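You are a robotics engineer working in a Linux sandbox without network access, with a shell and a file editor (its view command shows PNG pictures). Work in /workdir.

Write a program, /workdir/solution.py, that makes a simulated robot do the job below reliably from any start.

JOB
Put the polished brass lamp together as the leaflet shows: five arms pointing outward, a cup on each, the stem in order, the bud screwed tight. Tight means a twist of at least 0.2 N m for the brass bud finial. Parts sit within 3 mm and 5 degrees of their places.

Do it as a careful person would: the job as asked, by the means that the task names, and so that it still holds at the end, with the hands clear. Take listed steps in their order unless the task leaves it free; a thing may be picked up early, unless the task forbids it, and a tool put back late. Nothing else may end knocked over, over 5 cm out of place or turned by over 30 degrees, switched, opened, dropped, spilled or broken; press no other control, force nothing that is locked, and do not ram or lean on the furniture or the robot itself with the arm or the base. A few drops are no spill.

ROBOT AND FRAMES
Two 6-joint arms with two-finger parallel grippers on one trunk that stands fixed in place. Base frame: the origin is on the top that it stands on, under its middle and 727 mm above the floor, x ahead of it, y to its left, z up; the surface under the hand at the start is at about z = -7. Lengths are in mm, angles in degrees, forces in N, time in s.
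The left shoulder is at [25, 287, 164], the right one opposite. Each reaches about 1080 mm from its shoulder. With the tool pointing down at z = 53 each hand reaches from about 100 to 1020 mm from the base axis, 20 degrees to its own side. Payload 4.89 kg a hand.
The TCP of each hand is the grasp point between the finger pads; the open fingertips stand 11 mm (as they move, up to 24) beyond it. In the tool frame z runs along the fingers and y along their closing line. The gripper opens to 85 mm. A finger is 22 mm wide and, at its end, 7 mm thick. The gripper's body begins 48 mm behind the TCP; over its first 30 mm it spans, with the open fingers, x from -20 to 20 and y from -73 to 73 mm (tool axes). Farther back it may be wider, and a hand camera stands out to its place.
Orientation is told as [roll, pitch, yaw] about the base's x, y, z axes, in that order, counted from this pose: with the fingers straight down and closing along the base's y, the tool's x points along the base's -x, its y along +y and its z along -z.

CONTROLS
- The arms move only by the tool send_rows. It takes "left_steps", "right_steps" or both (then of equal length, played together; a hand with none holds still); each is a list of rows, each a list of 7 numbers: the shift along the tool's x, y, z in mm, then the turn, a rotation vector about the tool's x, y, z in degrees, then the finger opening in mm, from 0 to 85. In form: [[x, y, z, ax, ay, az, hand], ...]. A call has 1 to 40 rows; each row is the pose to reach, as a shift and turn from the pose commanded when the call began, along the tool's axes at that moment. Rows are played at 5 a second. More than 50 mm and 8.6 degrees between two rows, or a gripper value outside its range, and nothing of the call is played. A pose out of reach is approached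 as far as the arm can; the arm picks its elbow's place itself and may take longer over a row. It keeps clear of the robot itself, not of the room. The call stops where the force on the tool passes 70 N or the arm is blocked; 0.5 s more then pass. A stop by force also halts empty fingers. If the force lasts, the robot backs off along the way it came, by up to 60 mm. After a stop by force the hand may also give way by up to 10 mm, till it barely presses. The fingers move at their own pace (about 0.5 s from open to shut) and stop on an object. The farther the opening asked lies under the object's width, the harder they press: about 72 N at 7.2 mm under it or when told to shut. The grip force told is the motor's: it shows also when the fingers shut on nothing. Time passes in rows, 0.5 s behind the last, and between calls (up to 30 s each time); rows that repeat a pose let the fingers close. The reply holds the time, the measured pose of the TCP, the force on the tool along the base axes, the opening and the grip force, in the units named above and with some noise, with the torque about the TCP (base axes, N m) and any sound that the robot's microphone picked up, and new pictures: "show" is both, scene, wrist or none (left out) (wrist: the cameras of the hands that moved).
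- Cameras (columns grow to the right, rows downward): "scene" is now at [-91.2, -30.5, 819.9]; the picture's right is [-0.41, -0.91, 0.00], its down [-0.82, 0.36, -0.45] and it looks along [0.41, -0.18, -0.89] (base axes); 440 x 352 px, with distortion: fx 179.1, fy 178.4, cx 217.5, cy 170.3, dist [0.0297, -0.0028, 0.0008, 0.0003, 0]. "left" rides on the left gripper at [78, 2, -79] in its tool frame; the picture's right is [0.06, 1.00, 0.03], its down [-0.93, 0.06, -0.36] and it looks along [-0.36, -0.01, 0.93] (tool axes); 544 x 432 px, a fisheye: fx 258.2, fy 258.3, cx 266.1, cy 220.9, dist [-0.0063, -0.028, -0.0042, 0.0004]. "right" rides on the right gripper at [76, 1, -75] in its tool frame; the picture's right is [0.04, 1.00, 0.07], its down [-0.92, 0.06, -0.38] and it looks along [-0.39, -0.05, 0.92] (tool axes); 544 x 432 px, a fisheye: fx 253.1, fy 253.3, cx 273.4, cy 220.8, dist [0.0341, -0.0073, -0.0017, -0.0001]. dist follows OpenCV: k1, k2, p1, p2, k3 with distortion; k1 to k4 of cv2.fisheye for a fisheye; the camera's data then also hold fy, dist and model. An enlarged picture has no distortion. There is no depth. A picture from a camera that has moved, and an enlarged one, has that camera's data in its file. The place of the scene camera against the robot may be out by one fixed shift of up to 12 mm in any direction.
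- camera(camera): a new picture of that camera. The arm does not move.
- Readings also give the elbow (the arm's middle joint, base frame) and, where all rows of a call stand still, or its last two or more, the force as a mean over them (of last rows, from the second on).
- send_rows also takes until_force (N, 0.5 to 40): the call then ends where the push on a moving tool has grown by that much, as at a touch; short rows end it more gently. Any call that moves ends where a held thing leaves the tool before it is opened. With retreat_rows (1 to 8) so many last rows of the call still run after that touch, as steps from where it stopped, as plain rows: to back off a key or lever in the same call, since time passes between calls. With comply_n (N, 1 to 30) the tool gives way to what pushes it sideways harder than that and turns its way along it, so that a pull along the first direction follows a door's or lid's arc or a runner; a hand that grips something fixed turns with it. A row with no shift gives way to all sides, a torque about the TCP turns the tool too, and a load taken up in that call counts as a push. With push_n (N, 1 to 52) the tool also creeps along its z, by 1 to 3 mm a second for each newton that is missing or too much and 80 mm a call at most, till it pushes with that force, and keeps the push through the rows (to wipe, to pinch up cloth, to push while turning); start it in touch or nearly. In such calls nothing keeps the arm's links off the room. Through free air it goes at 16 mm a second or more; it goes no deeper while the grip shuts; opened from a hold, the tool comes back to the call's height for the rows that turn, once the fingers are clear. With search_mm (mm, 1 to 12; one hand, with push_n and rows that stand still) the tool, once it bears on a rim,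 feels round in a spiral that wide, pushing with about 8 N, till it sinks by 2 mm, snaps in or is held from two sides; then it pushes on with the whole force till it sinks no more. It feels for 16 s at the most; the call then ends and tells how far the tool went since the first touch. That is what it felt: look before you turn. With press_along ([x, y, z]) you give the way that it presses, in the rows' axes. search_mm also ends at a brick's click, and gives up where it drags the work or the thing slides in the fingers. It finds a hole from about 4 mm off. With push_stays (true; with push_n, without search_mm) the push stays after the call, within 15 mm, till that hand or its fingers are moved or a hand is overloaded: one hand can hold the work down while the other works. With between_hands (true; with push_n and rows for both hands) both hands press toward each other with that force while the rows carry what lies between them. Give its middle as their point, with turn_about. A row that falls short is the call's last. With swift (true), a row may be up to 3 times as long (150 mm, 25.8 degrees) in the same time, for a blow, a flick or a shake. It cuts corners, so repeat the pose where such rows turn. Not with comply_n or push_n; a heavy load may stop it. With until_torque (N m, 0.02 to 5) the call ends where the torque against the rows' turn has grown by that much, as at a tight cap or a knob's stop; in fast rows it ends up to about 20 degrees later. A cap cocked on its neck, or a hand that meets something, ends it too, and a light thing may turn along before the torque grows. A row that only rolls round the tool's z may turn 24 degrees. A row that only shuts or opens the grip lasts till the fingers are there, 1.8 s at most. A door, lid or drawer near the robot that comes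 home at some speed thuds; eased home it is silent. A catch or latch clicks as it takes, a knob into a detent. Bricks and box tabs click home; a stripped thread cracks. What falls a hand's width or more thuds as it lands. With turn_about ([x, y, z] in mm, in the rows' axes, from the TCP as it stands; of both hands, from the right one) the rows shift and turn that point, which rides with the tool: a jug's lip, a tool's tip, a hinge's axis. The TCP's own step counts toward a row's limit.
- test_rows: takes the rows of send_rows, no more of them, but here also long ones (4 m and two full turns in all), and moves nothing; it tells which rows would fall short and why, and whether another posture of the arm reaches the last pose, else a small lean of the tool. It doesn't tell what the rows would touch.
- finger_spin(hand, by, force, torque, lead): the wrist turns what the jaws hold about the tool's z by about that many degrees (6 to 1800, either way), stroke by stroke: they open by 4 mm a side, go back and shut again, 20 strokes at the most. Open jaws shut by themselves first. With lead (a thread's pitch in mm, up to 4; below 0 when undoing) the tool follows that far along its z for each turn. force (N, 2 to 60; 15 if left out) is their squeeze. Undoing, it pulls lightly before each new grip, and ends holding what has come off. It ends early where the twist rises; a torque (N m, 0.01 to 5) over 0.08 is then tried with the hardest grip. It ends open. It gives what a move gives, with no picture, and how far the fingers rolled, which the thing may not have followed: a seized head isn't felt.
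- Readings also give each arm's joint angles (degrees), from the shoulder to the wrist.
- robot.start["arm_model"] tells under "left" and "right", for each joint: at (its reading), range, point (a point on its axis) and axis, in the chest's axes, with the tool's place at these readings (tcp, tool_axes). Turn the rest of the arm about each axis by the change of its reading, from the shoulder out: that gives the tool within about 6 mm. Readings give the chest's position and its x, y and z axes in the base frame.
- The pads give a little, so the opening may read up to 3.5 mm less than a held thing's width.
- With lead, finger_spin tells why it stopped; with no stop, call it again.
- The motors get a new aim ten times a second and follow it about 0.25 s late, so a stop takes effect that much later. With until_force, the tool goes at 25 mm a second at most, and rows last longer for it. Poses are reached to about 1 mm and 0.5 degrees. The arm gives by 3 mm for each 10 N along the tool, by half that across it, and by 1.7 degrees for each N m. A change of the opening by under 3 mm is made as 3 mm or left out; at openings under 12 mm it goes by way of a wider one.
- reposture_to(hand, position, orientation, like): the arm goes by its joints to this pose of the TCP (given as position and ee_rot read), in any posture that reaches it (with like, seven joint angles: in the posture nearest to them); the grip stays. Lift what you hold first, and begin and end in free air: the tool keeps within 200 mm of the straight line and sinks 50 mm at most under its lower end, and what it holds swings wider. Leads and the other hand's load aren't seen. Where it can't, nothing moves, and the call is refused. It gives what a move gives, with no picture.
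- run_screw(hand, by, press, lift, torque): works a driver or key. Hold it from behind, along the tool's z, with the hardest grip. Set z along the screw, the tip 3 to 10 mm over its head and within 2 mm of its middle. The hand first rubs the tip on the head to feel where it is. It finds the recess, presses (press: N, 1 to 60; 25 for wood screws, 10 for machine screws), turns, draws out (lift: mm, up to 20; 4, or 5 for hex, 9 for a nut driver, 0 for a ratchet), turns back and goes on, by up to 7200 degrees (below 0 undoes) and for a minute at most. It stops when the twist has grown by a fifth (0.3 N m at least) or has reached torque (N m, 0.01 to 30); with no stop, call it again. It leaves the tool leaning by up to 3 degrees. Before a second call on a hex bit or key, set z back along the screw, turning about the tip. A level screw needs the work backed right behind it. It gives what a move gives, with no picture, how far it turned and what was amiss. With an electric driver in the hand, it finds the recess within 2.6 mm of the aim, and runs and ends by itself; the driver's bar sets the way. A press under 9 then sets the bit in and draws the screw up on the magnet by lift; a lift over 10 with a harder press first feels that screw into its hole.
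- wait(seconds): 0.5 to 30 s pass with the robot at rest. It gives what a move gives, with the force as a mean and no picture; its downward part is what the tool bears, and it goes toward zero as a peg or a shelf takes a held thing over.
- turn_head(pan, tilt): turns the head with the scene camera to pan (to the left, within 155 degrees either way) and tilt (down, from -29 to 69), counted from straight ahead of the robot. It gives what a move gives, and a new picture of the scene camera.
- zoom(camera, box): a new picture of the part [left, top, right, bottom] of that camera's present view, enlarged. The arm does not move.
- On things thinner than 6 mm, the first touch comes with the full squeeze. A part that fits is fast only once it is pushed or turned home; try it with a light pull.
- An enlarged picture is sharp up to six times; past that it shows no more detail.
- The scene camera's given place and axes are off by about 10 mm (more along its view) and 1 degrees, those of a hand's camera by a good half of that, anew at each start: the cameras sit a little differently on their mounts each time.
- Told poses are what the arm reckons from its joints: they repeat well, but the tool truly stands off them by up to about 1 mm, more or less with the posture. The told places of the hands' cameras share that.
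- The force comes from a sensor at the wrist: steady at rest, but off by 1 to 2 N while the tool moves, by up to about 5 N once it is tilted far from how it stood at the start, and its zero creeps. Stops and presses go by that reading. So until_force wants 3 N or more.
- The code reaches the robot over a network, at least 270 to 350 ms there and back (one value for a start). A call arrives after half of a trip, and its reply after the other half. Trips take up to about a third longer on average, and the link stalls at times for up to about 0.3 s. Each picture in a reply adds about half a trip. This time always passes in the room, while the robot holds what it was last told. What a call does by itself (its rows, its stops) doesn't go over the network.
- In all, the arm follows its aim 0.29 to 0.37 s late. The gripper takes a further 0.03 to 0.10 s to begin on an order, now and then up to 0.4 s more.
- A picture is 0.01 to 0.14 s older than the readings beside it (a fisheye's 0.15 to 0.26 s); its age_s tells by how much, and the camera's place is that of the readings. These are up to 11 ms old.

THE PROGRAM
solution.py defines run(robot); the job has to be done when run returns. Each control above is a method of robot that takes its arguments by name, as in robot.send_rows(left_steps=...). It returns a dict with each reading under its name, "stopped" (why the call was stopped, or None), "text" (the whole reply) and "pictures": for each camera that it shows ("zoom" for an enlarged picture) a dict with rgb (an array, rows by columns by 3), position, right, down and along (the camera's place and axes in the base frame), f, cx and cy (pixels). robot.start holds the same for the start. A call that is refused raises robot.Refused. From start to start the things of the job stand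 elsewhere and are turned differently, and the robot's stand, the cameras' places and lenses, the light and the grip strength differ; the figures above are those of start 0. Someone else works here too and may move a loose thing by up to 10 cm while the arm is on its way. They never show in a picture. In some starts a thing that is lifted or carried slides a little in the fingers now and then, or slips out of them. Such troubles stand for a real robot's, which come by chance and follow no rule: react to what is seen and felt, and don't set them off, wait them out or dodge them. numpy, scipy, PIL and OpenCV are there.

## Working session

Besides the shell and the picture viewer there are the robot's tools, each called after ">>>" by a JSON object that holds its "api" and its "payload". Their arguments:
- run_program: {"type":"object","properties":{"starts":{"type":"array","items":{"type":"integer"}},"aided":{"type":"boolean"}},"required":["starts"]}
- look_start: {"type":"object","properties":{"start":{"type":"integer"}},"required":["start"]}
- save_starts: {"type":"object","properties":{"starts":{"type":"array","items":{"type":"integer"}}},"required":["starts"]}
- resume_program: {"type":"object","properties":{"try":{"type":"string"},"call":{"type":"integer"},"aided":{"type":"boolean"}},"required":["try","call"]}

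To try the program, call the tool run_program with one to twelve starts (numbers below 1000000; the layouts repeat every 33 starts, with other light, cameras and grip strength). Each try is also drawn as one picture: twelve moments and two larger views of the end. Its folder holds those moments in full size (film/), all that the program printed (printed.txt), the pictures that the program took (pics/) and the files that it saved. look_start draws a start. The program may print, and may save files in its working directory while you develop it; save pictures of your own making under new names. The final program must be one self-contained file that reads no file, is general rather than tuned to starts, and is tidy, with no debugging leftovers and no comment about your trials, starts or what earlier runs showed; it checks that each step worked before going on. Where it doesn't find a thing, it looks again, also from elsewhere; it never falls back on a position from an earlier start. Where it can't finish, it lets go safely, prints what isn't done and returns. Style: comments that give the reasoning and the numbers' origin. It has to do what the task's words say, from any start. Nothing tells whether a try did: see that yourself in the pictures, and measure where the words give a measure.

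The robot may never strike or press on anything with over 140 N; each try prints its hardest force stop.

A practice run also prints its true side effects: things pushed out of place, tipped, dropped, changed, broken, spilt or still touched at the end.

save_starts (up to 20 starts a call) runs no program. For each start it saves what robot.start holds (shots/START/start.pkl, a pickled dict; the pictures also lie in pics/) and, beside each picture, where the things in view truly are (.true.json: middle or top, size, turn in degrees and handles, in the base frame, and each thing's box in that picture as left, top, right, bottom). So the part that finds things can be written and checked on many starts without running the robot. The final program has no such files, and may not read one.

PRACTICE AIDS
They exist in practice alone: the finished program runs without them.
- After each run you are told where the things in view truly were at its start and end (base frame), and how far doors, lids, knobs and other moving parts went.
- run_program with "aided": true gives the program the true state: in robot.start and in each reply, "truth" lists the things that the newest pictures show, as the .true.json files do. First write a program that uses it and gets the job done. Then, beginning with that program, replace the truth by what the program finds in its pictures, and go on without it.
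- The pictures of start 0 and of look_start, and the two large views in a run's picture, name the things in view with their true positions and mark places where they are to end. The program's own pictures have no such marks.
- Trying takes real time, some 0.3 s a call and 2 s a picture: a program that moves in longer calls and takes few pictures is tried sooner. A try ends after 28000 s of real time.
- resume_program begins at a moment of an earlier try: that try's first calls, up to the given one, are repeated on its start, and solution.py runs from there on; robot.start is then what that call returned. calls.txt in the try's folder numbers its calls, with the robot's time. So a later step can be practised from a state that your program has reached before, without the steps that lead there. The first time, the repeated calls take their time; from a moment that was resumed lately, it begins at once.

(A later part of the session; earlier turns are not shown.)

```bash
cd /workdir && cat src/70_lamp.py
```

```text
# ----------------------------------------------------------------------------
# The lamp.
# ----------------------------------------------------------------------------

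SAG = pose(0.8 * UP, rot(2.3 * EY))   # a branch tips over its block's outer edge, by the play of its peg
THREAD = 6.8     # mm that the bud stands over its seat before it is turned
LEAD = 1.25      # mm a turn: an M8 thread
TIGHT = 0.35     # N m: well over the 0.2 asked for, yet hardly enough to turn the lamp on the mat
# mm over its seat at which a part is let go. The bell and the column slide the rest, since the
# fingers would meet the branches with the one, and the palm would meet the rod with the other.
SLIDE = {BELL: 22, COLUMN: 7}
ELBOW_ROOM = 370   # mm from a shoulder's axis to the rod: the shoulder sweeps 230, the cups stand out 125


class Lamp:
    """The foot and the parts that are on it, by the number of their step."""

    STEPS = 5 * [BRANCH] + [*STEM, BUD] + 5 * [CUP]   # in the leaflet's order
    FIRST_CUP = STEPS.index(CUP)

    def __init__(self, rig, foot):
        self.rig, self.foot, self.parts = rig, foot, {}
        # Sockets that face the rack are filled last, as their branches would hang over those still in it.
        self.turns = sorted(range(0, 360, 72), key=lambda turn: foot.T[:3, :3] @ rot(turn * UP)[:, 0] @ rig.bench[:3, 1])

    def loose(self, *shapes):
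        return [t for t in self.rig.things if t.shape in shapes and t not in self.parts.values()]

    def seat(self, step):
        """The pose of a step's part when it is home, and how far above that its guide begins."""
        shape = self.STEPS[step]
        if shape is BRANCH:
            return self.foot.T @ pose(axes=rot(self.turns[step] * UP)) @ pose((SOCKET_RING, 0, HUB_TOP)), PEG
        if shape is CUP:
            below = step - self.FIRST_CUP
            return (self.parts[below].T if below in self.parts else self.seat(below)[0]) @ pose(PIN), PIN_LENGTH
        height = HUB_TOP + sum(below.height for below in self.STEPS[5:step])
        return self.foot.T @ pose(height * UP), ROD_TOP - height

    def move_to(self, T):
        """Notes that the foot, with all that is on it, stands at a pose."""
        change = T @ inv(self.foot.T)
        for thing in [self.foot, *self.parts.values()]:
            thing.T = change @ thing.T

    def find_again(self):
        """Finds the whole lamp anew, in case it was moved or turned."""
        rig, foot, own = self.rig, self.foot, [self.foot, *self.parts.values()]
        marks = [(SOCKETS, np.eye(4))] + [(t.shape, inv(foot.T) @ t.T) for t in own if t.shape in (BRANCH, CUP)]

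        def support(turn):   # of turns that look alike, the least is the likeliest
            return (1 - abs(turn) / 1000) * sum(
                edge_equations(view, shape, T @ pose(axes=rot(turn * UP)) @ at, 1.5)[3].sum() for shape, at in marks)

        for _ in range(4):
            hub = apply(foot.T, 80 * UP)
            eyes = around(hub, [330, 400], [40, 50])
            if hand := rig.face(hub, eyes, rig.random.uniform(0, 150, len(eyes)), own):
                T, _ = fit_foot(hand.look(hub, 190, own), [foot.T], 115, (10, 10, 0.03, 0, 0, 0))
                view = hand.look(apply(T, 80 * UP), 130 if self.parts else 80, own)
                T = T @ pose(axes=rot(max(range(-180, 180, 2), key=support) * UP))
                view.blockers += [Thing(t.shape, T @ inv(foot.T) @ t.T) for t in own[1:]]
                T, seen = fit(FOOT, T, [view], FINE, (2, 2, 0.03, 0, 0, 1))
                note("refound", view, best=("foot", T), moved=(T - foot.T)[:3, 3], share=share(seen))
                if share(seen) > 0.55:
                    return self.move_to(T)
        raise Trouble("the lamp cannot be found again")

    def hemmed_in(self, things):
        """The loose parts that no hand could pick up if these things stood in place of the bare foot."""
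        def can_take(part):
            pitches = [None] if part.shape is BRANCH else TO_STAND
            return any(way_to_take(hand, part, pitch, 1) for pitch in pitches for hand in self.rig.workers)

        near = [t for t in self.loose(*KIT) if not t.pegged and norm((t.T - things[0].T)[:2, 3]) < 260]
        with self.rig.without(self.foot, things):
            return [part for part in near if not can_take(part)]

    def clear_round(self):
        """Moves away the loose parts that could not be picked up once the lamp stands over them."""
        whole = [self.foot] + [Thing(shape, self.seat(step)[0], 4) for step, shape in enumerate(self.STEPS)]
        for part in self.hemmed_in(whole):
            move_away(self.rig, part)

    def give_room(self):
        """Moves the bare foot along the mat if it stands so near a shoulder that the arm cannot work round it."""
        rig, foot, here = self.rig, self.foot, self.foot.T[:3, 3]

        def elbow_room(places):
            return np.min([norm((places - hand.shoulder.T[:3, 3])[..., :2]) for hand in rig.hands], 0)

        if elbow_room(here) > ELBOW_ROOM - 60:   # it then bars only a narrow part of that arm's swing
            return
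        spots = apply(rig.bench, grid(np.arange(-80, 81, 10), np.arange(-570, -179, 10)).reshape(-1, 3))
        others = np.vstack([t.skin for t in rig.things if t is not foot]) * (1, 1, 0) + here * UP
        spots = [spot for spot in spots[elbow_room(spots) > ELBOW_ROOM] if segment_distance(others, here, spot).min() > 80]
        spots = sorted(spots, key=lambda spot: norm(spot - here) + 3 * max(150 - norm(others - spot).min(), 0))[:40]
        spots.sort(key=lambda spot: len(self.hemmed_in([Thing(FOOT, pose(spot), 8)])))
        if not any(self.carry_foot(hand, spot) for spot in spots for hand in rig.workers):
            print("The foot stands close to a shoulder and cannot be moved.")

    def carry_foot(self, hand, spot):
        """Carries the foot by its rod, just clear of the mat, where a slip does no harm. Tells whether it could."""
        foot, poses = self.foot, np.vstack([grasps(GRIPS[FOOT], self.foot.T, pitch) for pitch in (0, -20, 20)])
        take = hand.way_to(poses, 40, [None] * len(poses), 40, 3)
        if not take:
            return False
        lifted, there = pose(12 * UP) @ take.T, pose(spot - foot.T[:3, 3])
        path = [take.T, *hand.straight(there @ lifted, 10, lifted), pose(take.out) @ there @ take.T]
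        q = joints_for(hand.side, np.array(path))
        if np.isnan(q).any() or hand.clearance(q, hand.obstacles(foot), 85)[0].min() < BERTH:
            return False
        hand.opening = take.opening
        hand.go([q[-1], q[0], take.q[-1]])
        self.measure(hand, 0)
        hand.way_out = hand.aim
        close_on(hand, foot, take.T, Thing(FOOT, inv(take.T) @ foot.T, grip=GRIPS[FOOT]))
        try:
            hand.move(lifted, 3)
            note("lifted", None, F=hand.read("ft_force"), z=(hand.T - take.T)[2, 3])
            hand.move(there @ lifted, 6)
            hand.move(there @ take.T, 2)
        finally:
            foot.T, hand.held = pose((hand.T - take.T)[:3, 3] * (1, 1, 0)) @ foot.T, None
            self.rig.things.append(foot)
            hand.way_out = pose(take.out) @ hand.aim
            hand.grip(85)
        hand.withdraw()
        self.find_again()
        return True

    def measure(self, hand, step):
        """Measures the place for a step's part from where the hand is."""
        foot = self.foot
        if self.STEPS[step] is CUP:
            branch = self.parts[step - self.FIRST_CUP]
            view = hand.look(apply(branch.T, PIN - 15 * EX), 40, [branch])
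            T, support = refit(BRANCH, branch.T, view, disc(9, 0.8), (1.5, 1.5, 0.2, 1, 1, 2))
            note("pin", view, best=("arm", T), moved=apply(T, PIN) - apply(branch.T, PIN), share=share(support), n=len(support))
            if share(support) > 0.5:
                branch.T = T
                return
        else:
            view = hand.look(apply(foot.T, 80 * UP), 80, [foot])
            T, support = refit(FOOT, foot.T, view, disc(6, 0.8), (2, 2, 0.1, 0, 0, 2 * (step < 5)))
            note("lamp", view, best=("foot", T), moved=(T - foot.T)[:3, 3], share=share(support), n=len(support))
            if share(support) > 0.55:
                return self.move_to(T)
        if len(support) > 30:   # else it is merely hidden from here
            self.find_again()
            raise Trouble("the lamp did not stand as was thought")

    def screw(self, hand):
        """Turns the held bud down until the wrist feels it tight. If that fails, takes it off again."""
        top, sunk, bud = hand.T[:3, 3], 0, hand.held
        hand.held, hand.opening = None, bud.grip.opening

        def spin(way, **options):   # a call ends after about a minute, so each asks for no more than 2.5 turns
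            reply = self.rig.call("finger_spin", hand=hand.side, by=way * 900, force=15, lead=way * LEAD, **options)
            note("spin", None, sunk=top[2] - hand.T[2, 3], off=hand.T[:2, 3] - top[:2], rolled=reply["fingers rolled"], gap=hand.read("finger_gap"))
            hand.aim = hand.T
            return reply["stopped"] or "", sunk + way * LEAD * abs(reply["fingers rolled"]) / 360

        def take_place():   # the tool creeps up or down with each stroke, and must stay on the bud's widest ring
            hand.move(pose(top - (np.clip(sunk, 0, THREAD) + 3) * UP, axes_along(-UP, hand.aim[:3, 0])))

        def pressed_twist():   # if the whole lamp turns along, a push of 20 N holds it on the mat
            hand.grip(0)
            stopped = hand.send([hand.aim @ pose(axes=rot(max(turn, 0) * UP)) for turn in range(-16, 62, 2)],
                                push_n=20, until_torque=TIGHT)
            note("twist", None, stopped=stopped, M=hand.read("wrist_torque"), F=hand.read("ft_force"))
            hand.aim = hand.T
            hand.grip(bud.grip.opening)
            return "torque" in (stopped or "")

        try:
            for _ in range(4):
                stopped, sunk = spin(1, torque=TIGHT)
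                take_place()
                if "rose to the torque" in stopped or stopped and sunk > THREAD:
                    break
            if sunk > THREAD - 2 and ("rose to the torque" in stopped or pressed_twist()):
                return
            for _ in range(5):
                stopped, sunk = spin(-1)
                if hand.read("finger_gap") < bud.grip.width + 2:   # it ends holding what has come off
                    break
                take_place()
            hand.grip(0)
            raise Trouble("the bud did not screw home")
        finally:
            hand.held = bud

    def inspect(self, hand, step):
        """Checks that a step's part sits in its place. If not, it counts as loose again."""
        rig, part, seen_at = self.rig, self.parts[step], None
        shape, centre = part.shape, part.centre
        for attempt in range(3):
            if attempt or shape is BRANCH:
                eyes, costs = side_on(part) if shape is BRANCH else (around(centre, [260], [30, 45]), 0)
                hand = rig.face(centre, eyes, costs + rig.random.uniform(0, 200 * attempt, len(eyes)), [part]) or hand
            view = hand.look(centre, shape.radius + 20, [part])
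            T, support = refit(shape, part.T, view, np.outer(np.arange(0, 18, 0.7), UP), (1, 1, 1, 2, 2, 2))
            note("placed", view, best=(shape.name, T), moved=(T - part.T)[:3, 3], share=share(support), n=len(support))
            if share(support) > 0.48:
                # Its guide leaves it no play sideways, so what counts is its height and its lean.
                if abs((T - part.T)[2, 3]) < 2.6 and norm((T - part.T)[:2, 3]) < 4 and angle(T[:3, 2], part.axis) < 4:
                    return
                seen_at = T
        del self.parts[step]
        if seen_at is not None:
            part.T = seen_at
            raise Trouble(f"the {shape.name} sits badly")
        rig.lose(part)
        missing = missing_parts(rig)[shape]
        survey(rig, 6)
        if missing_parts(rig)[shape] < missing:
            raise Trouble(f"the {shape.name} fell off")
        print(f"The {shape.name} was felt going home but cannot be made out there.")
        rig.things.append(part)
        self.parts[step] = part

    def put_on(self, step):
        rig, shape, (seat, entry) = self.rig, self.STEPS[step], self.seat(step)
        hand = next((hand for hand in rig.hands if hand.held), rig.workers[0])
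        if step not in self.parts:   # else trouble came only after it was let go
            short = THREAD if shape is BUD else SLIDE.get(shape, 0)
            goal, rise = seat @ pose(short * UP), entry - short + 28
            if not hand.held:
                hand = fetch(self, shape, goal, rise)
            put = bring(hand, goal, rise)
            self.measure(hand, step)
            seat = self.seat(step)[0]
            try:
                lower_onto(hand, seat @ pose(short * UP), entry - short, shape not in SLIDE)
            except Trouble:
                if hand.held or shape is BUD:   # else it slipped out over its guide, and may well have slid home
                    raise
            if shape is BUD:
                self.screw(hand)
            self.parts[step] = let_go(hand, put, seat @ SAG if shape is BRANCH else seat)
            hand.withdraw()
        if shape is BUD:   # its turns and its twist have shown that it is home, but may have moved the lamp
            self.find_again()
        else:
            self.inspect(hand, step)

    def persist(self, job, shape=None):
        """Does a job, and after trouble tries it other ways. A part of this shape may stay in hand for a second try."""
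        rig, kept = self.rig, None
        for attempt in range(14):
            rig.whim = 60 * min(attempt, 5)
            try:
                for hand in rig.hands:
                    hand.withdraw()
                    if hand.held and (hand.held.shape is not shape or hand.held is kept):
                        kept = None
                        put_aside(hand)
                    kept = hand.held or kept
                if rig.lost_at is not None or missing_parts(rig)[shape] and not self.loose(shape):
                    rig.call("wait", seconds=3)   # for what has fallen to settle
                    survey(rig, 16 if attempt < 5 else 5)
                    if shape is BRANCH and attempt < 3:
                        self.clear_round()
                return job()
            except Trouble as trouble:
                print(f"Trouble: {trouble}.")
        raise Trouble("it failed too often")

    def build(self):
        self.persist(partial(survey, self.rig, 24))
        self.persist(self.give_room)
        self.persist(self.clear_round)
        for step, shape in enumerate(self.STEPS):
            self.persist(partial(self.put_on, step), shape)

    def stand_back(self):
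        """Puts down anything that is still in hand, and takes both hands well away from the lamp."""
        whole = Shape("lamp", [Tube(self.foot.T[:3, 3], apply(self.foot.T, 200 * UP), 125)])
        for hand in self.rig.hands:
            for _ in range(3):
                with contextlib.suppress(Trouble):
                    hand.withdraw()
                    if hand.held:
                        put_aside(hand)
                    hand.park(whole, 100)


def run(robot):
    rig, lamp = Rig(robot), None
    try:
        for attempt in range(4):
            try:
                lamp = lamp or Lamp(rig, get_bearings(rig, attempt > 1))
            except Trouble as trouble:
                print(f"Trouble: {trouble}.")
        if not lamp:
            raise Trouble("the workplace cannot be made out")
        lamp.build()
        print("The lamp is together.")
    except Trouble as trouble:
        left = [shape.name for step, shape in enumerate(Lamp.STEPS) if not lamp or step not in lamp.parts]
        print(f"Giving up, as {trouble}. Not put on: {', '.join(left) or 'nothing, but the last check failed'}.")
    if lamp:
        lamp.stand_back()
```

```bash
cd /workdir && cat src/40_rig.py
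```

```text
# ----------------------------------------------------------------------------
# The workplace, and moving in it. The robot keeps clear only of itself, so
# every way is checked here against the furniture and all that has been seen.
# ----------------------------------------------------------------------------

# The furniture is told in the bench frame, which is found from the mat: its origin lies
# in the mat's top, x runs across the mat to the back wall. Measured on rectified pictures.
MAT = Block((-150, -640, -9), (150, 180, 0))
TABLE = Block((-400, -1400, -80), (400, 545, -9))
RACK = Block((-135, -53, 0), (135, -27, 35))


def furniture(bench):
    def slope(name, foot, lean, low, high, margin):
        return Thing(Shape(name, [Block(low, high)]), bench @ pose(foot, rot(lean * EY)), margin)

    walls = [Block((400, -2000, -800), (900, 1000, 2000)), Block((-1200, -2000, -800), (-750, 1000, 2000)),
             Block((-1200, 545, -800), (900, 1000, 2000)), Block((-1200, -2000, -800), (900, -1400, 2000)),
             Block((100, -2000, 755), (400, 1000, 2000)),          # shelf
             Block((-300, -1190, -9), (-80, -860, 35))]            # a crumpled shirt
    return [Thing(Shape("table", [TABLE, MAT]), bench), Thing(Shape("rack", [RACK]), bench),
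            slope("leaflet", (175, 0, -9), 19.4, (0, -100, 0), (200, 325, 320), 10),
            Thing(Shape("walls", walls), bench, 20),
            slope("brackets", (400, 0, 590), -56.6, (0, -1400, 0), (200, 545, 300), 5)]


HEADROOM = 66    # mm over the mat: ways between places pass above any loose part, seen or not
BERTH = 12       # mm kept from everything on those ways
LEVERS = np.array([10, 10, 10, 6, 5, 2.5])   # mm that the hand moves for a degree of each joint, about
ROW_SHIFT, ROW_TURN = 46, 8                  # just under what one row may move
GIVE = 0.3                                   # mm that the arm yields to a newton along the tool


def strain(q):
    """A cost for joint angles within 30 degrees of their limits."""
    return 3 * np.maximum(30 - np.minimum(q - JOINT_LOW, JOINT_HIGH - q), 0).sum(-1)


def around(point, distances, elevations, headings=range(0, 360, 30)):
    """Places to look at a point from."""
    return np.array([point + d * rot(h * UP) @ rot(-e * EY) @ EX
                     for d in distances for e in elevations for h in headings])


# A straight way between a tool pose T and free air: `out` is the shift, q the joint angles along it.
Way = collections.namedtuple("Way", "cost T out q load opening")


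class Trouble(Exception):
    """A step did not work out."""


class NoWay(Trouble):
    """An arm cannot get there."""


class Rig:
    """The robot with what it knows of its surroundings."""

    def __init__(self, robot):
        self.robot, self.reading = robot, robot.start
        self.bench, self.room, self.things, self.holes = np.eye(4), [], [], {}   # `holes` are the rack's
        self.headroom = ROD_TOP + 10   # until it is known where the rod stands
        self.hands = [Hand(self, side) for side in HANDS]
        self.hands[0].other, self.hands[1].other = self.hands[::-1]
        self.workers = list(self.hands)   # a hand whose camera cannot be calibrated only makes room
        self.random, self.whim = np.random.default_rng(0), 0   # `whim` shuffles the costs, to try a step another way
        self.lost_at = None               # where a part went missing
        self.hunches = []                 # branches that were seen only faintly, and from where

    def call(self, control, **arguments):
        try:
            reply = getattr(self.robot, control)(**arguments)
        except self.robot.Refused as refusal:
            raise Trouble(f"{control} was refused: {refusal}") from None
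        if "left_position" in reply:
            self.reading = reply
        return reply

    def set_bench(self, bench, doubt=0):
        self.bench, self.room = bench, furniture(bench)
        for thing in self.room[1:]:
            thing.margin += doubt

    def forget(self, part):
        self.things = [t for t in self.things if t is not part]

    def lose(self, part):
        self.forget(part)
        self.lost_at = part.centre

    def whims(self, count):
        return self.random.uniform(0, self.whim, count)

    @contextlib.contextmanager
    def without(self, part, but_with=()):
        """For planning ahead, to when a part has been picked up or others have been put on."""
        things, self.things = self.things, [t for t in self.things if t is not part] + list(but_with)
        try:
            yield
        finally:
            self.things = things

    def face(self, point, eyes, costs=0, but=(), hands=None, beside=False):
        """Brings the camera that gets there best to one of the eyes. Gives its hand, or None.

        The other arm makes room, unless the camera is to stand `beside` it.
        """
        options = [(*hand.vantage(point, eyes, costs, but, beside), hand) for hand in hands or self.workers]
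        for _, q, hand in sorted(options, key=lambda option: option[0]):
            with contextlib.suppress(NoWay):
                if q is not None:
                    if beside:
                        hand.travel(q)
                    else:
                        hand.go([q])
                    return hand
        return None

    def zoom(self, camera, whole, point, radius):
        """An enlarged picture of a ball round a point. `whole` is the camera's present view."""
        middle = np.clip(whole.project(point), 0, whole.size)
        half = max(radius * whole.scale(point), whole.size[0] / 12)   # no more detail past six times
        low, high = np.clip([middle - half, middle + half], 0, whole.size).round().astype(int)
        return self.call("zoom", camera=camera, box=[*map(int, low), *map(int, high)])["pictures"]["zoom"]


class Hand:
    def __init__(self, rig, side):
        self.rig, self.side, self.other = rig, side, None
        self.aim, self.opening = self.T, 85.0   # as last commanded
        self.held = None                        # a Thing in the tool's frame
        self.way_out = None                     # while the tool is down among things: the pose that it came from
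        self.lens = rig.reading["pictures"][side]
        self.camera, self.mount = inv(self.T) @ View(self.lens).told, np.eye(4)
        self.shoulder = Thing(Shape("shoulder", [Tube((0, 0, -15), (0, 0, 200), 93)]), pose(apply(MIRROR[side], SHOULDER)))

    def read(self, name):
        return np.array(self.rig.reading[f"{self.side}_{name}"], float)

    @property
    def T(self):
        return pose(self.read("position"),
                    Rotation.from_euler("xyz", self.read("ee_rot"), degrees=True).as_matrix() @ DOWN)

    @property
    def q(self):
        return np.delete(self.read("joint angles"), 2)   # the third reading is no real joint

    # --- Clearance

    def links(self, q, opening, load):
        """The balls round each link for joint angles. The last link has the fingers, and any balls in `load`."""
        tool = np.vstack([LINKS[-1], finger_balls(opening), *load])
        return [carried(f, rows) for f, rows in zip(link_frames(self.side, q), LINKS[:-1] + [tool])]

    def body(self, q=None, count=len(LINKS), load=None):
        """So many links of this arm as an obstacle, as it stands or at all the given joint angles."""
        load = load or self.held
        links = self.links(self.q if q is None else q, self.opening, [np.r_[load.centre, load.shape.radius]] if load else [])
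        return Thing(Shape("robot arm", [Balls(np.concatenate(links[:count], -2).reshape(-1, 4))]), margin=8)

    def obstacles(self, *but):
        return [t for t in self.rig.room + self.rig.things if t not in but] + [TRUNK, PEDESTALS[self.other.side]]

    def clearance(self, q, obstacles, opening, held=None):
        """For each row of joint angles: the least gap to the obstacles and to the arm itself
        (gaps over 60 mm count as 60), and the height of the lowest point over the mat."""
        if held:
            opening = max(opening, held.grip.width)
        links = self.links(q, opening, [np.insert(held.skin, 3, held.margin, 1)] if held else [])
        body, outer = np.concatenate(links, 1), np.concatenate(links[2:], 1)
        least = np.full(len(q), 60.0)
        for thing, rows in [(t, body) for t in obstacles] + [(PEDESTALS[self.side], outer)]:
            near = norm(rows[..., :3] - thing.centre) - rows[..., 3] < thing.shape.radius + thing.margin + 60
            if near.any():
                gaps = np.full(near.shape, 60.0)
                gaps[near] = thing.distance(rows[near][:, :3]) - rows[near][:, 3]
                least = np.minimum(least, gaps.min(1))
        for i, (inner, hand) in enumerate(zip(np.concatenate(links[:3], 1), links[-1][:, 4:])):
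            # The robot stops its hand about 6 mm from its own arm. That gap is well known, so it counts threefold.
            least[i] = min(least[i], 3 * (cdist(inner[:, :3], hand[:, :3]) - inner[:, 3:] - hand[:, 3] - 6).min())
        return least, (outer[..., 2] - outer[..., 3]).min(1) - self.rig.bench[2, 3]

    def leeway(self, q, obstacles, opening, held=None):
        """Clearance for ways between places, which also keep the headroom."""
        least, lowest = self.clearance(q, obstacles, opening, held)
        return np.minimum(least, lowest - self.rig.headroom)

    def is_posture(self, q):
        """For each row of joint angles: whether it is how the arm would reach that tool pose."""
        return norm(joints_for(self.side, link_frames(self.side, q)[-1]) - q) < 1

    def can_swing(self, q):
        """For each row of joint angles: whether the shoulder, which stands far out, can turn that far."""
        pans = np.arange(JOINT_LOW[0], JOINT_HIGH[0], 3)
        rows = self.links(np.outer(pans, np.eye(6)[0]), 85, [])[0]
        gaps = np.min([(t.distance(rows[..., :3]) - rows[..., 3]).min(1) for t in self.obstacles()], 0)
        barred = pans[gaps < min(BERTH, np.interp(self.q[0], pans, gaps) - 3)]
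        return ~np.any((q[:, :1] - barred) * (self.q[0] - barred) < 0, 1)

    def way_to(self, poses, opening, loads, rise, berth, part=None):
        """The cheapest Way to one of the tool poses that keeps `berth` mm from all but the ground, or None.

        `loads` are the part in the frame of each pose. The way leads straight up, by `rise` at least;
        if it is to pick up a `part` that stands in no hole, it may lead back along the fingers instead.
        """
        q = joints_for(self.side, poses)
        crowding = np.maximum(450 - self.other.shoulder.distance(poses[:, :3, 3] - 200 * poses[:, :3, 2]), 0)
        askew = 200 * np.abs(poses[:, 2, 1]) + 3 * np.maximum(angle(poses[:, :3, 2], -UP) - 45, 0)   # level jaws are best
        costs = askew + strain(q) + 0.03 * norm((q - self.q) * LEVERS) + 0.3 * crowding + self.rig.whims(len(q))
        costs[~self.can_swing(q)] = np.inf
        order = np.argsort(costs)[:np.isfinite(costs).sum()]
        if not len(order):
            return None
        ground = self.rig.room[:2 if part and part.pegged else 1]   # the table, and the rack
        others = self.obstacles(part, *ground) + [self.other.shoulder]
        gaps = [self.clearance(q[order], ground, gap)[0] for gap in (opening, min(opening - 11, 40))]
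        order = order[np.min(gaps, 0) > 0.3]   # the fingers reach farther as they shut
        lengths, best = np.r_[0:30:7.5, 30:rise + 200:15], None
        for i, slant in itertools.product(order, range(2 if part and not part.pegged else 1)):
            if best and costs[i] + 30 * slant >= best.cost or self.clearance(q[[i]], others, opening)[0] < berth:
                continue
            out = -poses[i, :3, 2] if slant else UP
            line = joints_for(self.side, pose(np.outer(lengths, out)) @ poses[i])
            line = line[:np.argmax(np.r_[np.isnan(line[:, 0]), True])]
            room = self.leeway(line, self.obstacles() + [self.other.shoulder], opening, loads[i])
            free = np.flatnonzero((room > BERTH) & (lengths[:len(line)] >= rise))
            if not len(free):
                continue
            line = line[:free[0] + 1]
            least = self.clearance(line, others, opening)[0].min()
            if part:   # it may start in touch with a neighbour, but must not be lifted into anything
                gaps = self.clearance(line, others, opening, loads[i])[0]
                least = min(least, 3 * (gaps.min() - min(gaps[0], 0)) + 6,
                            3 * self.clearance(line, [part], opening)[0].min() + 3)   # the fingers may graze it
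            cost = costs[i] + 30 * slant + 1.5 * max(12 - least, 0) ** 2
            if least > berth and (not best or cost < best.cost):
                best = Way(cost, poses[i], lengths[free[0]] * out, line, loads[i], opening)
        return best

    # --- Moving

    def send(self, poses, **options):
        """Plays tool poses as rows. Gives why it was stopped, or None."""
        for first in range(0, len(poses), 40):
            steps = inv(self.aim) @ np.array(poses[first:first + 40])
            rows = np.c_[steps[:, :3, 3], rotvec(steps[:, :3, :3]), np.full(len(steps), self.opening)]
            reply = self.rig.call("send_rows", **{f"{self.side}_steps": rows.round(3).tolist()}, **options)
            # What the links touch, the wrist cannot feel; only the reply's text tells of it.
            stopped = reply["stopped"] or ("leant on something" if "leant on" in reply["text"] else None)
            self.aim = self.T if stopped else self.aim @ steps[-1]
            if self.held and (self.read("finger_gap") < 3 or "left the tool" in (stopped or "")):
                lost, self.held, self.rig.lost_at = self.held, None, self.T[:3, 3]
                self.opening = lost.grip.opening
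                raise Trouble(f"the {lost.shape.name} slipped out of the fingers")
            if stopped:
                return stopped
        return None

    def follow(self, poses):
        """Plays poses that are expected to touch nothing, and checks the arrival."""
        way = np.array([self.aim, *poses])
        stopped = self.send([*poses, poses[-1]])   # the arm lags by about a row
        if stopped:
            if self.way_out is None:
                self.way_out = way[max(norm((way - self.T)[:, :3, 3]).argmin() - 1, 0)]
            raise Trouble(f"the {self.side} arm {stopped}")
        # Rows count from the commanded pose, which is not told. The tool sticks up to 0.5 mm off
        # it, so a reading corrects the reckoning only in part, unless the two are far apart.
        off = inv(self.aim) @ self.T
        off = np.r_[off[:3, 3], rotvec(off[:3, :3])]
        self.aim = self.T if norm(off) > 1.5 else nudge(self.aim, 0.25 * off)
        if norm(off) > 15:
            raise Trouble(f"the {self.side} arm fell short")

    def straight(self, goal, step, start=None):
        """Poses on the straight way to a goal, at most `step` mm apart."""
        start = self.aim if start is None else start
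        way = inv(start) @ goal
        shift, turn = way[:3, 3], rotvec(way[:3, :3])
        share = np.linspace(0, 1, 2 + int(max(norm(shift) / step, norm(turn) / ROW_TURN)))[1:, None]
        return list(start @ pose(share * shift, rot(share * turn)))

    def move(self, goal, step=30):
        self.follow(self.straight(goal, step))

    def feel(self, poses, force):
        """Plays poses on a straight line until the tool meets so many newtons. Gives the mm left to go."""
        goal, along = poses[-1], unit(poses[-1][:3, 3] - self.aim[:3, 3])
        stopped = self.send(poses, until_force=force)
        short = (goal - self.T)[:3, 3] @ along
        if "as much as was asked" in (stopped or ""):   # the commanded pose then stays on the line
            self.aim = pose(-short * along) @ goal
        elif not stopped and short > 2 + GIVE * force:
            self.aim = self.T
            raise Trouble(f"the {self.side} arm fell short")
        return short

    def withdraw(self):
        """Feels its way back into free air, unless it is there."""
        goal, self.way_out = self.way_out, None
        if goal is not None and norm(way := (goal - self.aim)[:3, 3]) > 5:
            if norm(way[:2]) < 8:   # straight up, off any guide
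                way[:2] = 0
            if self.feel(self.straight(pose(way) @ self.aim, 5), 15) > 8:
                raise Trouble(f"the {self.side} hand caught on something")

    def grip(self, opening):
        self.opening = float(opening)
        self.send([self.aim])
        return float(self.read("finger_gap"))

    def route(self, goal):
        """Corners of a free way in joint space: trees grown from both ends, then cut short."""
        start, obstacles, random = self.q, self.obstacles() + [self.other.body()], self.rig.random
        ends = np.array([start, goal])
        cramped = self.leeway(ends, obstacles, self.opening, self.held)

        def free_part(a, b):
            q = np.linspace(a, b, 2 + int(norm((b - a) * LEVERS) / BERTH))[1:]
            # Close to an end that is cramped itself, it is enough to gain room.
            needed = np.minimum((cramped - 3 + 0.1 * cdist(q * LEVERS, ends * LEVERS)).min(1), BERTH)
            free = self.leeway(q, obstacles, self.opening, self.held) >= needed
            free &= self.is_posture(q) | (norm((q - start) * LEVERS) < 60)
            return q[:np.argmin(np.r_[free, False])], free.all()

        def grow(tree, target):
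            branch = min(tree, key=lambda b: norm((b[-1] - target) * LEVERS))
            q, reached = free_part(branch[-1], target)
            if reached or len(q) > 4:
                tree.append(branch + [target if reached else q[-3]])
            return reached

        trees = [[start]], [[goal]]
        for attempt in range(400):
            one, two = trees[attempt % 2], trees[1 - attempt % 2]
            if attempt:
                spread = min(60 + 6 * attempt, 500)   # try small detours first, upward ones above all
                detour = (random.normal(size=6) - (0, 0.7, 0.7, 0.8, 0, 0)) * spread / LEVERS
                grow(one, np.clip(start + random.random() * (goal - start) + detour, JOINT_LOW, JOINT_HIGH))
            if grow(two, one[-1][-1]):
                break
        else:
            raise NoWay(f"no free way for the {self.side} arm")
        corners = trees[0][-1] + trees[1][-1][-2::-1]
        for _ in range(2 * (len(corners) > 2)):   # once from either end
            rest = [q for a, b in zip(corners, corners[1:]) for q in np.linspace(a, b, 4)[1:]]
            corners = corners[:1]
            while rest:
                far = next((i for i in range(len(rest) - 1, 0, -1) if free_part(corners[-1], rest[i])[1]), 0)
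                corners, rest = corners + [rest[far]], rest[far + 1:]
            corners.reverse()
        return corners

    def travel(self, goal):
        """Goes to joint angles by a free way."""
        if norm((goal - self.q) * LEVERS) < 3:
            return
        corners, self.way_out = self.route(goal), None
        for a, b in zip(corners, corners[1:]):   # a call for each leg, as the arm would cut the corners
            fine = link_frames(self.side, np.linspace(a, b, 1000))[-1]
            steps = inv(fine[:-1]) @ fine[1:]
            rows = np.cumsum(np.maximum(norm(steps[:, :3, 3]) / ROW_SHIFT, norm(rotvec(steps[:, :3, :3])) / ROW_TURN))
            marks = np.linspace(0, rows[-1], 2 + int(rows[-1]))[1:-1]
            self.follow([*fine[np.searchsorted(rows, marks)], fine[-1]])

    def park(self, shape, gap):
        """Moves this arm well away from a shape, unless it is `gap` mm clear of it already."""
        def room(q):
            return self.clearance(q, [Thing(shape, margin=150)], self.opening, self.held)[0] + 150

        if room(self.q[None])[0] > gap:
            return
        # Either the tool points down from a more or less folded arm, or the arm just shifts aside.
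        folds = itertools.product(range(-150, 151, 15), range(-60, 16, 15), (45, 65, 90, 110, 125, 140))
        parks = np.vstack([[(pan, lift, elbow, lift + elbow, 90, 0) for pan, lift, elbow in folds],
                           self.q + self.rig.random.normal(size=(150, 6)) * (20, 20, 20, 15, 10, 20)])
        obstacles = self.obstacles() + [self.other.body()]
        parks = parks[self.is_posture(parks) & self.can_swing(parks)]
        parks = parks[np.minimum(self.leeway(parks, obstacles, self.opening, self.held), room(parks) + 3) > BERTH]
        costs = 0.15 * norm((parks - self.q) * LEVERS) + strain(parks) - room(parks) + self.rig.whims(len(parks))
        for q in parks[np.argsort(costs)[:24:8]]:
            with contextlib.suppress(NoWay):
                return self.travel(q)
        raise NoWay(f"the {self.side} arm cannot make room")

    def go(self, q, load=None):
        """Has the other arm make room for a row of joint angles and any load to come, and goes to the last of them."""
        work = [q[0], q[len(q) // 2], q[-1]]
        try:
            self.other.park(self.body(np.array([*np.linspace(self.q, q[-1], 6)[1:-1], *work]), load=load).shape, 45)
        except NoWay:   # then this arm has to go round it
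            self.other.park(self.body(np.array(work), load=load).shape, 45)
        self.travel(q[-1])

    # --- Looking

    def gripper(self, with_camera=True):
        """The hand as it hides things."""
        gap = float(self.read("finger_gap"))
        pads = [Block((-11.5, y, fingertip(gap) - 38), (11.5, y + 8, fingertip(gap) + 0.5))
                for y in (gap / 2, -gap / 2 - 8)]
        rows = np.vstack([finger_balls(gap), LINKS[-1][(LINKS[-1][:, 0] == 0) | with_camera]])
        return Thing(Shape("gripper", pads + [Balls(rows)]), self.T)

    def vantage(self, point, eyes, costs, but, beside):
        """The cheapest (cost, joint angles) that put the camera at one of `eyes`, facing a point."""
        costs = costs + np.zeros(len(eyes))
        probes = point + np.vstack([np.zeros(3), 15 * np.eye(3)[:2], -15 * np.eye(3)[:2]])
        walls = [t for t in self.obstacles(*but) if t is not self.rig.room[0]] + [PEDESTALS[self.side]]
        obstacles = self.obstacles() + [self.other.shoulder]
        if beside:
            walls += [self.other.gripper(), self.other.body(count=4)]
            obstacles.append(Thing(self.other.body().shape, margin=50))   # which leaves that arm room to work
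        costs += [600 * np.any([t.hides(eye, probes) for t in walls if t.distance(point) > 0], 0).mean() for eye in eyes]
        # The point is kept 10 degrees over the picture's middle, away from the fingers.
        rolls = pose(axes=rot(np.outer(np.arange(0, 360, 30), UP)) @ rot(-10 * EX)) @ inv(self.camera @ self.mount)
        q = joints_for(self.side, np.concatenate([pose(eye, axes_along(point - eye)) @ rolls for eye in eyes]))
        costs = np.repeat(costs, len(rolls)) + 0.25 * norm((q - self.q) * LEVERS) + strain(q)
        costs[~self.can_swing(q)] = np.inf
        order = np.argsort(costs)[:np.isfinite(costs).sum()]
        for some in (order[i:i + 30] for i in range(0, len(order), 30)):
            for i in some[self.leeway(q[some], obstacles, self.opening, self.held) > BERTH]:
                if not self.body(q[i], 4).hides(eyes[i // len(rolls)], point[None])[0]:
                    return costs[i], q[i]
        return np.inf, None

    def look(self, point=None, radius=None, but=()):
        """The camera's whole view, or an enlarged one of a ball round a point."""
        if point is None:
            picture = self.rig.call("camera", camera=self.side)["pictures"][self.side]
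        else:
            whole = View(self.lens)
            whole.T = self.T @ self.camera @ self.mount
            picture = self.rig.zoom(self.side, whole, point, radius)
        blockers = [Thing(t.shape, t.T) for t in self.rig.things + self.rig.room[1:3] if t not in but]
        for hand in self.rig.hands:
            blockers += [hand.gripper(hand is not self), hand.body(count=4), PEDESTALS[hand.side]]
            if hand.held and hand.held not in but:
                blockers.append(Thing(hand.held.shape, hand.T @ hand.held.T, 1))
        return View(picture, self.mount, blockers + [TRUNK])
```

```bash
cd /workdir && cat src/00_head.py src/20_vision.py
```

```text
"""Puts the brass branch lamp together as its leaflet shows."""
import collections
import contextlib
import itertools
from functools import cached_property, lru_cache, partial

import cv2
import numpy as np
from scipy import ndimage
from scipy.spatial.distance import cdist
from scipy.spatial.transform import Rotation

# ----------------------------------------------------------------------------
# Geometry. Poses are 4 x 4 matrices in the base frame; mm and degrees.
# ----------------------------------------------------------------------------

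EX, EY, UP = np.eye(3)
HANDS = ("left", "right")
DOWN = np.diag([-1.0, 1.0, -1.0])  # the tool's axes at roll = pitch = yaw = 0


def norm(v):
    return np.sqrt(np.einsum("...i,...i", v, v))


def unit(v):
    v = np.asarray(v, float)
    return v / np.maximum(norm(v), 1e-9)[..., None]


def rot(vector):
    return Rotation.from_rotvec(np.array(vector, float), degrees=True).as_matrix()


def rotvec(matrix):
    return Rotation.from_matrix(matrix).as_rotvec(degrees=True)


def pose(position=(0, 0, 0), axes=np.eye(3)):
    """One pose, or a stack of them if either argument is a stack."""
    position = np.asarray(position, float)
    T = np.zeros(np.broadcast_shapes(position.shape[:-1], axes.shape[:-2]) + (4, 4))
    T[..., :3, :3], T[..., :3, 3], T[..., 3, 3] = axes, position, 1
    return T


def apply(T, points):
    return np.asarray(points, float) @ T[:3, :3].T + T[:3, 3]


def into(T, points):
    """The points as seen from the frame T."""
    return (np.asarray(points, float) - T[:3, 3]) @ T[:3, :3]


def axes_along(z, x=None):
    """Axes with the given z, and with x as near to the given one as can be."""
    z = unit(z)
    if x is None:
        x = EX if abs(z[0]) < 0.9 else EY
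    y = unit(np.cross(z, x))
    return np.stack([np.cross(y, z), y, z], -1)


def angle(a, b):
    return np.degrees(np.arccos(np.clip(np.sum(unit(a) * unit(b), -1), -1, 1)))


def heading(v):
    return np.degrees(np.arctan2(v[..., 1], v[..., 0]))


def grid(xs, ys, z=0.0):
    x, y = np.meshgrid(xs, ys, indexing="ij")
    return np.stack([x, y, np.full(x.shape, float(z))], -1)


def box_distance(points, low, high):
    """Signed distance from an axis-aligned box."""
    d = np.maximum(np.asarray(low) - points, points - np.asarray(high))
    return norm(np.maximum(d, 0)) + np.minimum(d.max(-1), 0)


def segment_distance(points, a, b):
    a, b = np.asarray(a, float), np.asarray(b, float)
    t = np.clip((points - a) @ (b - a) / ((b - a) @ (b - a)), 0, 1)
    return norm(points - a - t[..., None] * (b - a))


inv = np.linalg.inv

# ----------------------------------------------------------------------------
# Seeing. Polished brass mirrors the mat and the room, so its colour says
# little; parts are known by their edges, and placed by fitting their shapes.
# ----------------------------------------------------------------------------

FINE = (3, 2, 1.5, 1, 1, 0.7, 0.7)   # mm; how far each round of a fit looks for edges


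def sample(image, uv):
    """Bilinear look-up of an image at an (n, m, 2) array of pixels."""
    return cv2.remap(image, uv.astype(np.float32), None, cv2.INTER_LINEAR)


class View:
    """A picture with its camera. `mount` corrects the camera's told place."""

    BINS = 12   # edge directions that the coarse search tells apart

    def __init__(self, picture, mount=np.eye(4), blockers=()):
        self.picture, self.rgb = picture, picture["rgb"]
        self.told = pose(picture["position"], axes_along(picture["along"], picture["right"]))
        self.T = self.told @ mount
        self.size = np.array(self.rgb.shape[1::-1])
        self.focal = np.array([picture["f"], picture.get("fy", picture["f"])])
        self.middle = np.array([picture["cx"], picture["cy"]])
        self.blockers = list(blockers)   # the things that may stand before what is looked for

    @property
    def eye(self):
        return self.T[:3, 3]

    def pixels(self, p):
        """Pixels of points in the camera's own frame, after OpenCV's lens models."""
        model = self.picture.get("model")
        if model == "fisheye":
            r = np.hypot(p[..., 0], p[..., 1]) + 1e-9
            t = np.arctan2(r, p[..., 2])
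            bent = t * np.polyval([*self.picture["dist"][::-1], 1], t * t)
            xy = p[..., :2] * np.where(t < 1.0, bent / r, 99)[..., None]   # black beyond 1 rad
        else:
            xy = p[..., :2] / np.maximum(p[..., 2:], 1e-3)
            if model:
                k1, k2 = self.picture["dist"][:2]   # the other terms are under a pixel
                r2 = np.minimum(np.sum(xy * xy, -1, keepdims=True), 4)
                xy = xy * (1 + k1 * r2 + k2 * r2 * r2)
        return xy * self.focal + self.middle

    def project(self, points):
        return self.pixels(into(self.T, points))

    def within(self, uv, border=3):
        return np.all((uv > border) & (uv < self.size - 1 - border), -1)

    def sees(self, points, border=3):
        seen = self.within(self.project(points), border)
        for thing in self.blockers:
            seen[seen] = ~thing.hides(self.eye, points[seen])
        return seen

    def scale(self, point):
        """Pixels to the millimetre at a point."""
        p = into(self.T, point)
        return self.focal[0] / max(norm(p) if self.picture.get("model") == "fisheye" else p[2], 1)

    @cached_property
    def channels(self):
        """Log brightness and two log colour ratios: a shadow changes only the first."""
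        r, g, b = np.log(cv2.GaussianBlur(self.rgb.astype(np.float32), (0, 0), 0.8) + 16).transpose(2, 0, 1)
        return np.dstack([(r + g + b) / 3, 1.5 * (r - g), 1.5 * (g - b)])

    @cached_property
    def slopes(self):
        """The channels' slopes along columns and rows."""
        return [cv2.Sobel(self.channels, cv2.CV_32F, *d, scale=1 / 8) for d in ((1, 0), (0, 1))]

    @cached_property
    def gradient(self):
        """The slopes in units of the picture's grain."""
        gx, gy = self.slopes
        grain = max(np.median(np.sqrt((gx * gx + gy * gy).sum(-1))[::4, ::4]), 0.003)
        return gx / grain, gy / grain

    def shrunk(self, point, scale):
        """This view with no more than so many pixels to the millimetre at a point."""
        size = np.round(self.size * np.clip(scale / self.scale(point), 0.03, 1)).astype(int)
        (f, fy), (cx, cy) = self.focal * size / self.size, (self.middle + 0.5) * size / self.size - 0.5
        rgb = cv2.resize(self.rgb, tuple(size), interpolation=cv2.INTER_AREA)
        return View({**self.picture, "rgb": rgb, "f": f, "fy": fy, "cx": cx, "cy": cy}, inv(self.told) @ self.T)

    @cached_property
    def evidence(self):
        """For each direction of the normal, a map of how near (within 3 pixels) a clear edge runs."""
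        gx, gy = self.slopes
        xx, xy, yy = (gx * gx).sum(-1), (gx * gy).sum(-1), (gy * gy).sum(-1)
        turn, strength = 0.5 * np.arctan2(2 * xy, xx - yy), np.sqrt(np.hypot(2 * xy, xx - yy))
        here, across = np.dstack(np.meshgrid(*map(np.arange, self.size))), np.dstack([np.cos(turn), np.sin(turn)])
        crest = strength >= np.maximum(sample(strength, here + across), sample(strength, here - across))
        clear = crest * strength ** 2 / (strength ** 2 + 0.025 ** 2)   # wood grain stays under 0.01 a pixel
        maps = []
        for k in range(self.BINS):
            edge = clear * (np.cos(2 * (turn - np.pi * k / self.BINS)) > 0.8)
            spread = [share * cv2.dilate(edge, cv2.getStructuringElement(cv2.MORPH_ELLIPSE, (size, size)))
                      for size, share in ((1, 1), (3, 0.9), (5, 0.55), (7, 0.2))]
            maps.append(np.max(spread, 0))
        return np.array(maps)

    def edges_of(self, shape, T):
        """The shape's edge points in view (in its own frame), their pixels and image normals."""
        local, tangents = shape.edges(tuple(into(T, self.eye).round()))
        points = apply(T, local)
        uv = self.project(points)
        seen = self.sees(points)
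        d = self.project(points + 0.1 * tangents @ T[:3, :3].T) - uv
        seen &= norm(d) > 0.02 * self.scale(T[:3, 3])   # not seen end on
        d = unit(d[seen])
        return local[seen], uv[seen], np.c_[d[:, 1], -d[:, 0]]

    def part_in_view(self, shape, T):
        """How much of the shape's outline is neither hidden nor outside the picture."""
        return self.sees(apply(T, shape.edges(tuple(into(T, self.eye).round()))[0])).mean()

    def nearest_edges(self, uv, normals, reach, length):
        """For each pixel the offset along its normal to a like-directed edge, and its clarity (0 to 1)."""
        steps = np.arange(-int(reach) - 2, int(reach) + 3)
        at = uv[:, None] + steps[:, None] * normals[:, None]
        side = length / 4 * np.c_[normals[:, 1], -normals[:, 0]][:, None]
        gx, gy = (sum(sample(g, at + k * side) for k in range(-2, 3)) / 5 for g in self.gradient)
        nx, ny = normals.T[:, :, None, None]
        strength = np.maximum(norm(gx * nx + gy * ny) - 1.5 * norm(gx * ny - gy * nx), 0)
        a, b, c = strength[:, :-2], strength[:, 1:-1], strength[:, 2:]
        clarity = b * b / (b * b + 2.5) * ((b >= a) & (b > c))
        best = np.argmax(clarity * b ** 0.3 * np.exp(-(steps[1:-1] / reach) ** 2), 1)
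        a, b, c, clarity = (x[np.arange(len(uv)), best] for x in (a, b, c, clarity))
        return steps[best + 1] + np.clip(0.5 * (c - a) / np.maximum(2 * b - a - c, 1e-6), -1, 1), clarity


def nudge(T, step, centre=np.zeros(3)):
    """T shifted by step[:3] and turned by step[3:] about `centre`, all in its own axes."""
    return T @ pose(centre + step[:3], rot(step[3:])) @ pose(-centre)


def edge_equations(view, shape, T, reach):
    """Linear equations that pull a shape's edges onto the picture's, looking `reach` mm either way.

    Gives the slopes for a nudge of the part and for one of the camera, the offsets
    (all in mm at the part), and each edge point's support between 0 and 1.
    """
    local, uv, normals = view.edges_of(shape, T)
    if not len(uv):
        return np.zeros((0, 6)), np.zeros((0, 6)), np.zeros(0), np.zeros(0)
    seen_from = inv(view.T) @ T
    p = apply(seen_from, local)
    slope = np.stack([np.sum((view.pixels(p + 0.01 * e) - uv) * normals, -1) for e in np.eye(3)], -1) / 0.01
    scale = np.median(norm(slope))
    reach = max(reach * scale, 1.5)
    offset, clarity = view.nearest_edges(uv, normals, reach, np.clip(2 * scale, 4, 10))
    support = clarity * np.maximum(1 - (offset / (1.2 * reach)) ** 2, 0) ** 2
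    slope /= scale
    own = slope @ seen_from[:3, :3]
    return (np.c_[own, np.radians(np.cross(local - shape.centre, own))],
            -np.c_[slope, np.radians(np.cross(p, slope))], offset / scale, support)


def solve(slopes, offsets, weights, stiffness, slack=0):
    """Weighted least squares, with springs that hold each unknown to `slack`."""
    return np.linalg.solve(slopes.T @ (slopes * weights[:, None]) + np.diag(stiffness),
                           slopes.T @ (offsets * weights) + stiffness * slack)


def fit(shape, T, views, reaches, doubt, axes=np.eye(3)):
    """Refines a pose. `doubt` is how far it may be out: mm along, degrees about the given axes.

    Gives the pose and the support of each edge point.
    """
    stiffness, gone = 1 / np.maximum(doubt, 1e-4) ** 2, np.zeros(6)
    for reach in reaches:
        slopes, _, offsets, support = map(np.concatenate, zip(*(edge_equations(v, shape, T, reach) for v in views)))
        to_own = np.kron(np.eye(2), T[:3, :3].T @ axes)
        # Neighbouring edge points err together, so each counts as good to `reach` only.
        step = solve(slopes @ to_own, offsets, support / reach ** 2, stiffness, -gone)
        T, gone = nudge(T, to_own @ step, shape.centre), gone + step
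    return T, support


def proof(support):
    """How strongly edge points speak for a fit. Those of a wrong shape find about half the full support."""
    return support.sum() - 0.5 * len(support)


def share(support):
    """The mean support, marked down where only a few points are in view."""
    return support.sum() / (len(support) + 5)


def sweep(view, shape, poses, shifts):
    """Slides a shape's edges over a coarse view. Gives each pose's best (score, shifted pose), the best first."""
    results = []
    for T in poses:
        local, uv, normals = (x[::1 + len(x) // 140] for x in view.edges_of(shape, T))
        if len(uv) < 15:
            continue
        bins = np.round(np.arctan2(normals[:, 1], normals[:, 0]) / np.pi * view.BINS).astype(int) % view.BINS
        rates = view.project(apply(T, local)[:, None] + np.eye(3)) - uv[:, None]   # pixels to the millimetre
        u, v = (np.clip(uv[:, k, None] + 0.5 + rates[..., k] @ shifts.T, 0, view.size[k] - 1).astype(int)
                for k in (0, 1))
        scores = view.evidence[bins[:, None], v, u].sum(0) / (len(uv) + 10)   # few points prove little
        results.append((scores.max(), pose(shifts[scores.argmax()]) @ T))
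    return sorted(results, key=lambda result: -result[0])


def refit(shape, T, view, shifts, doubt):
    """Fits a shape from a pose and from the best of its shifted ones. Gives the better fit."""
    guesses = [T] + [shifted for _, shifted in sweep(view.shrunk(apply(T, shape.centre), 1.2), shape, [T], shifts)]
    return max((fit(shape, guess, [view], FINE, doubt) for guess in guesses), key=lambda f: share(f[1]))


def disc(radius, step):
    """Level shifts up to a radius."""
    along = np.arange(-(radius // step), radius // step + 1) * step
    shifts = grid(along, along).reshape(-1, 3)
    return shifts[norm(shifts) <= radius]
```

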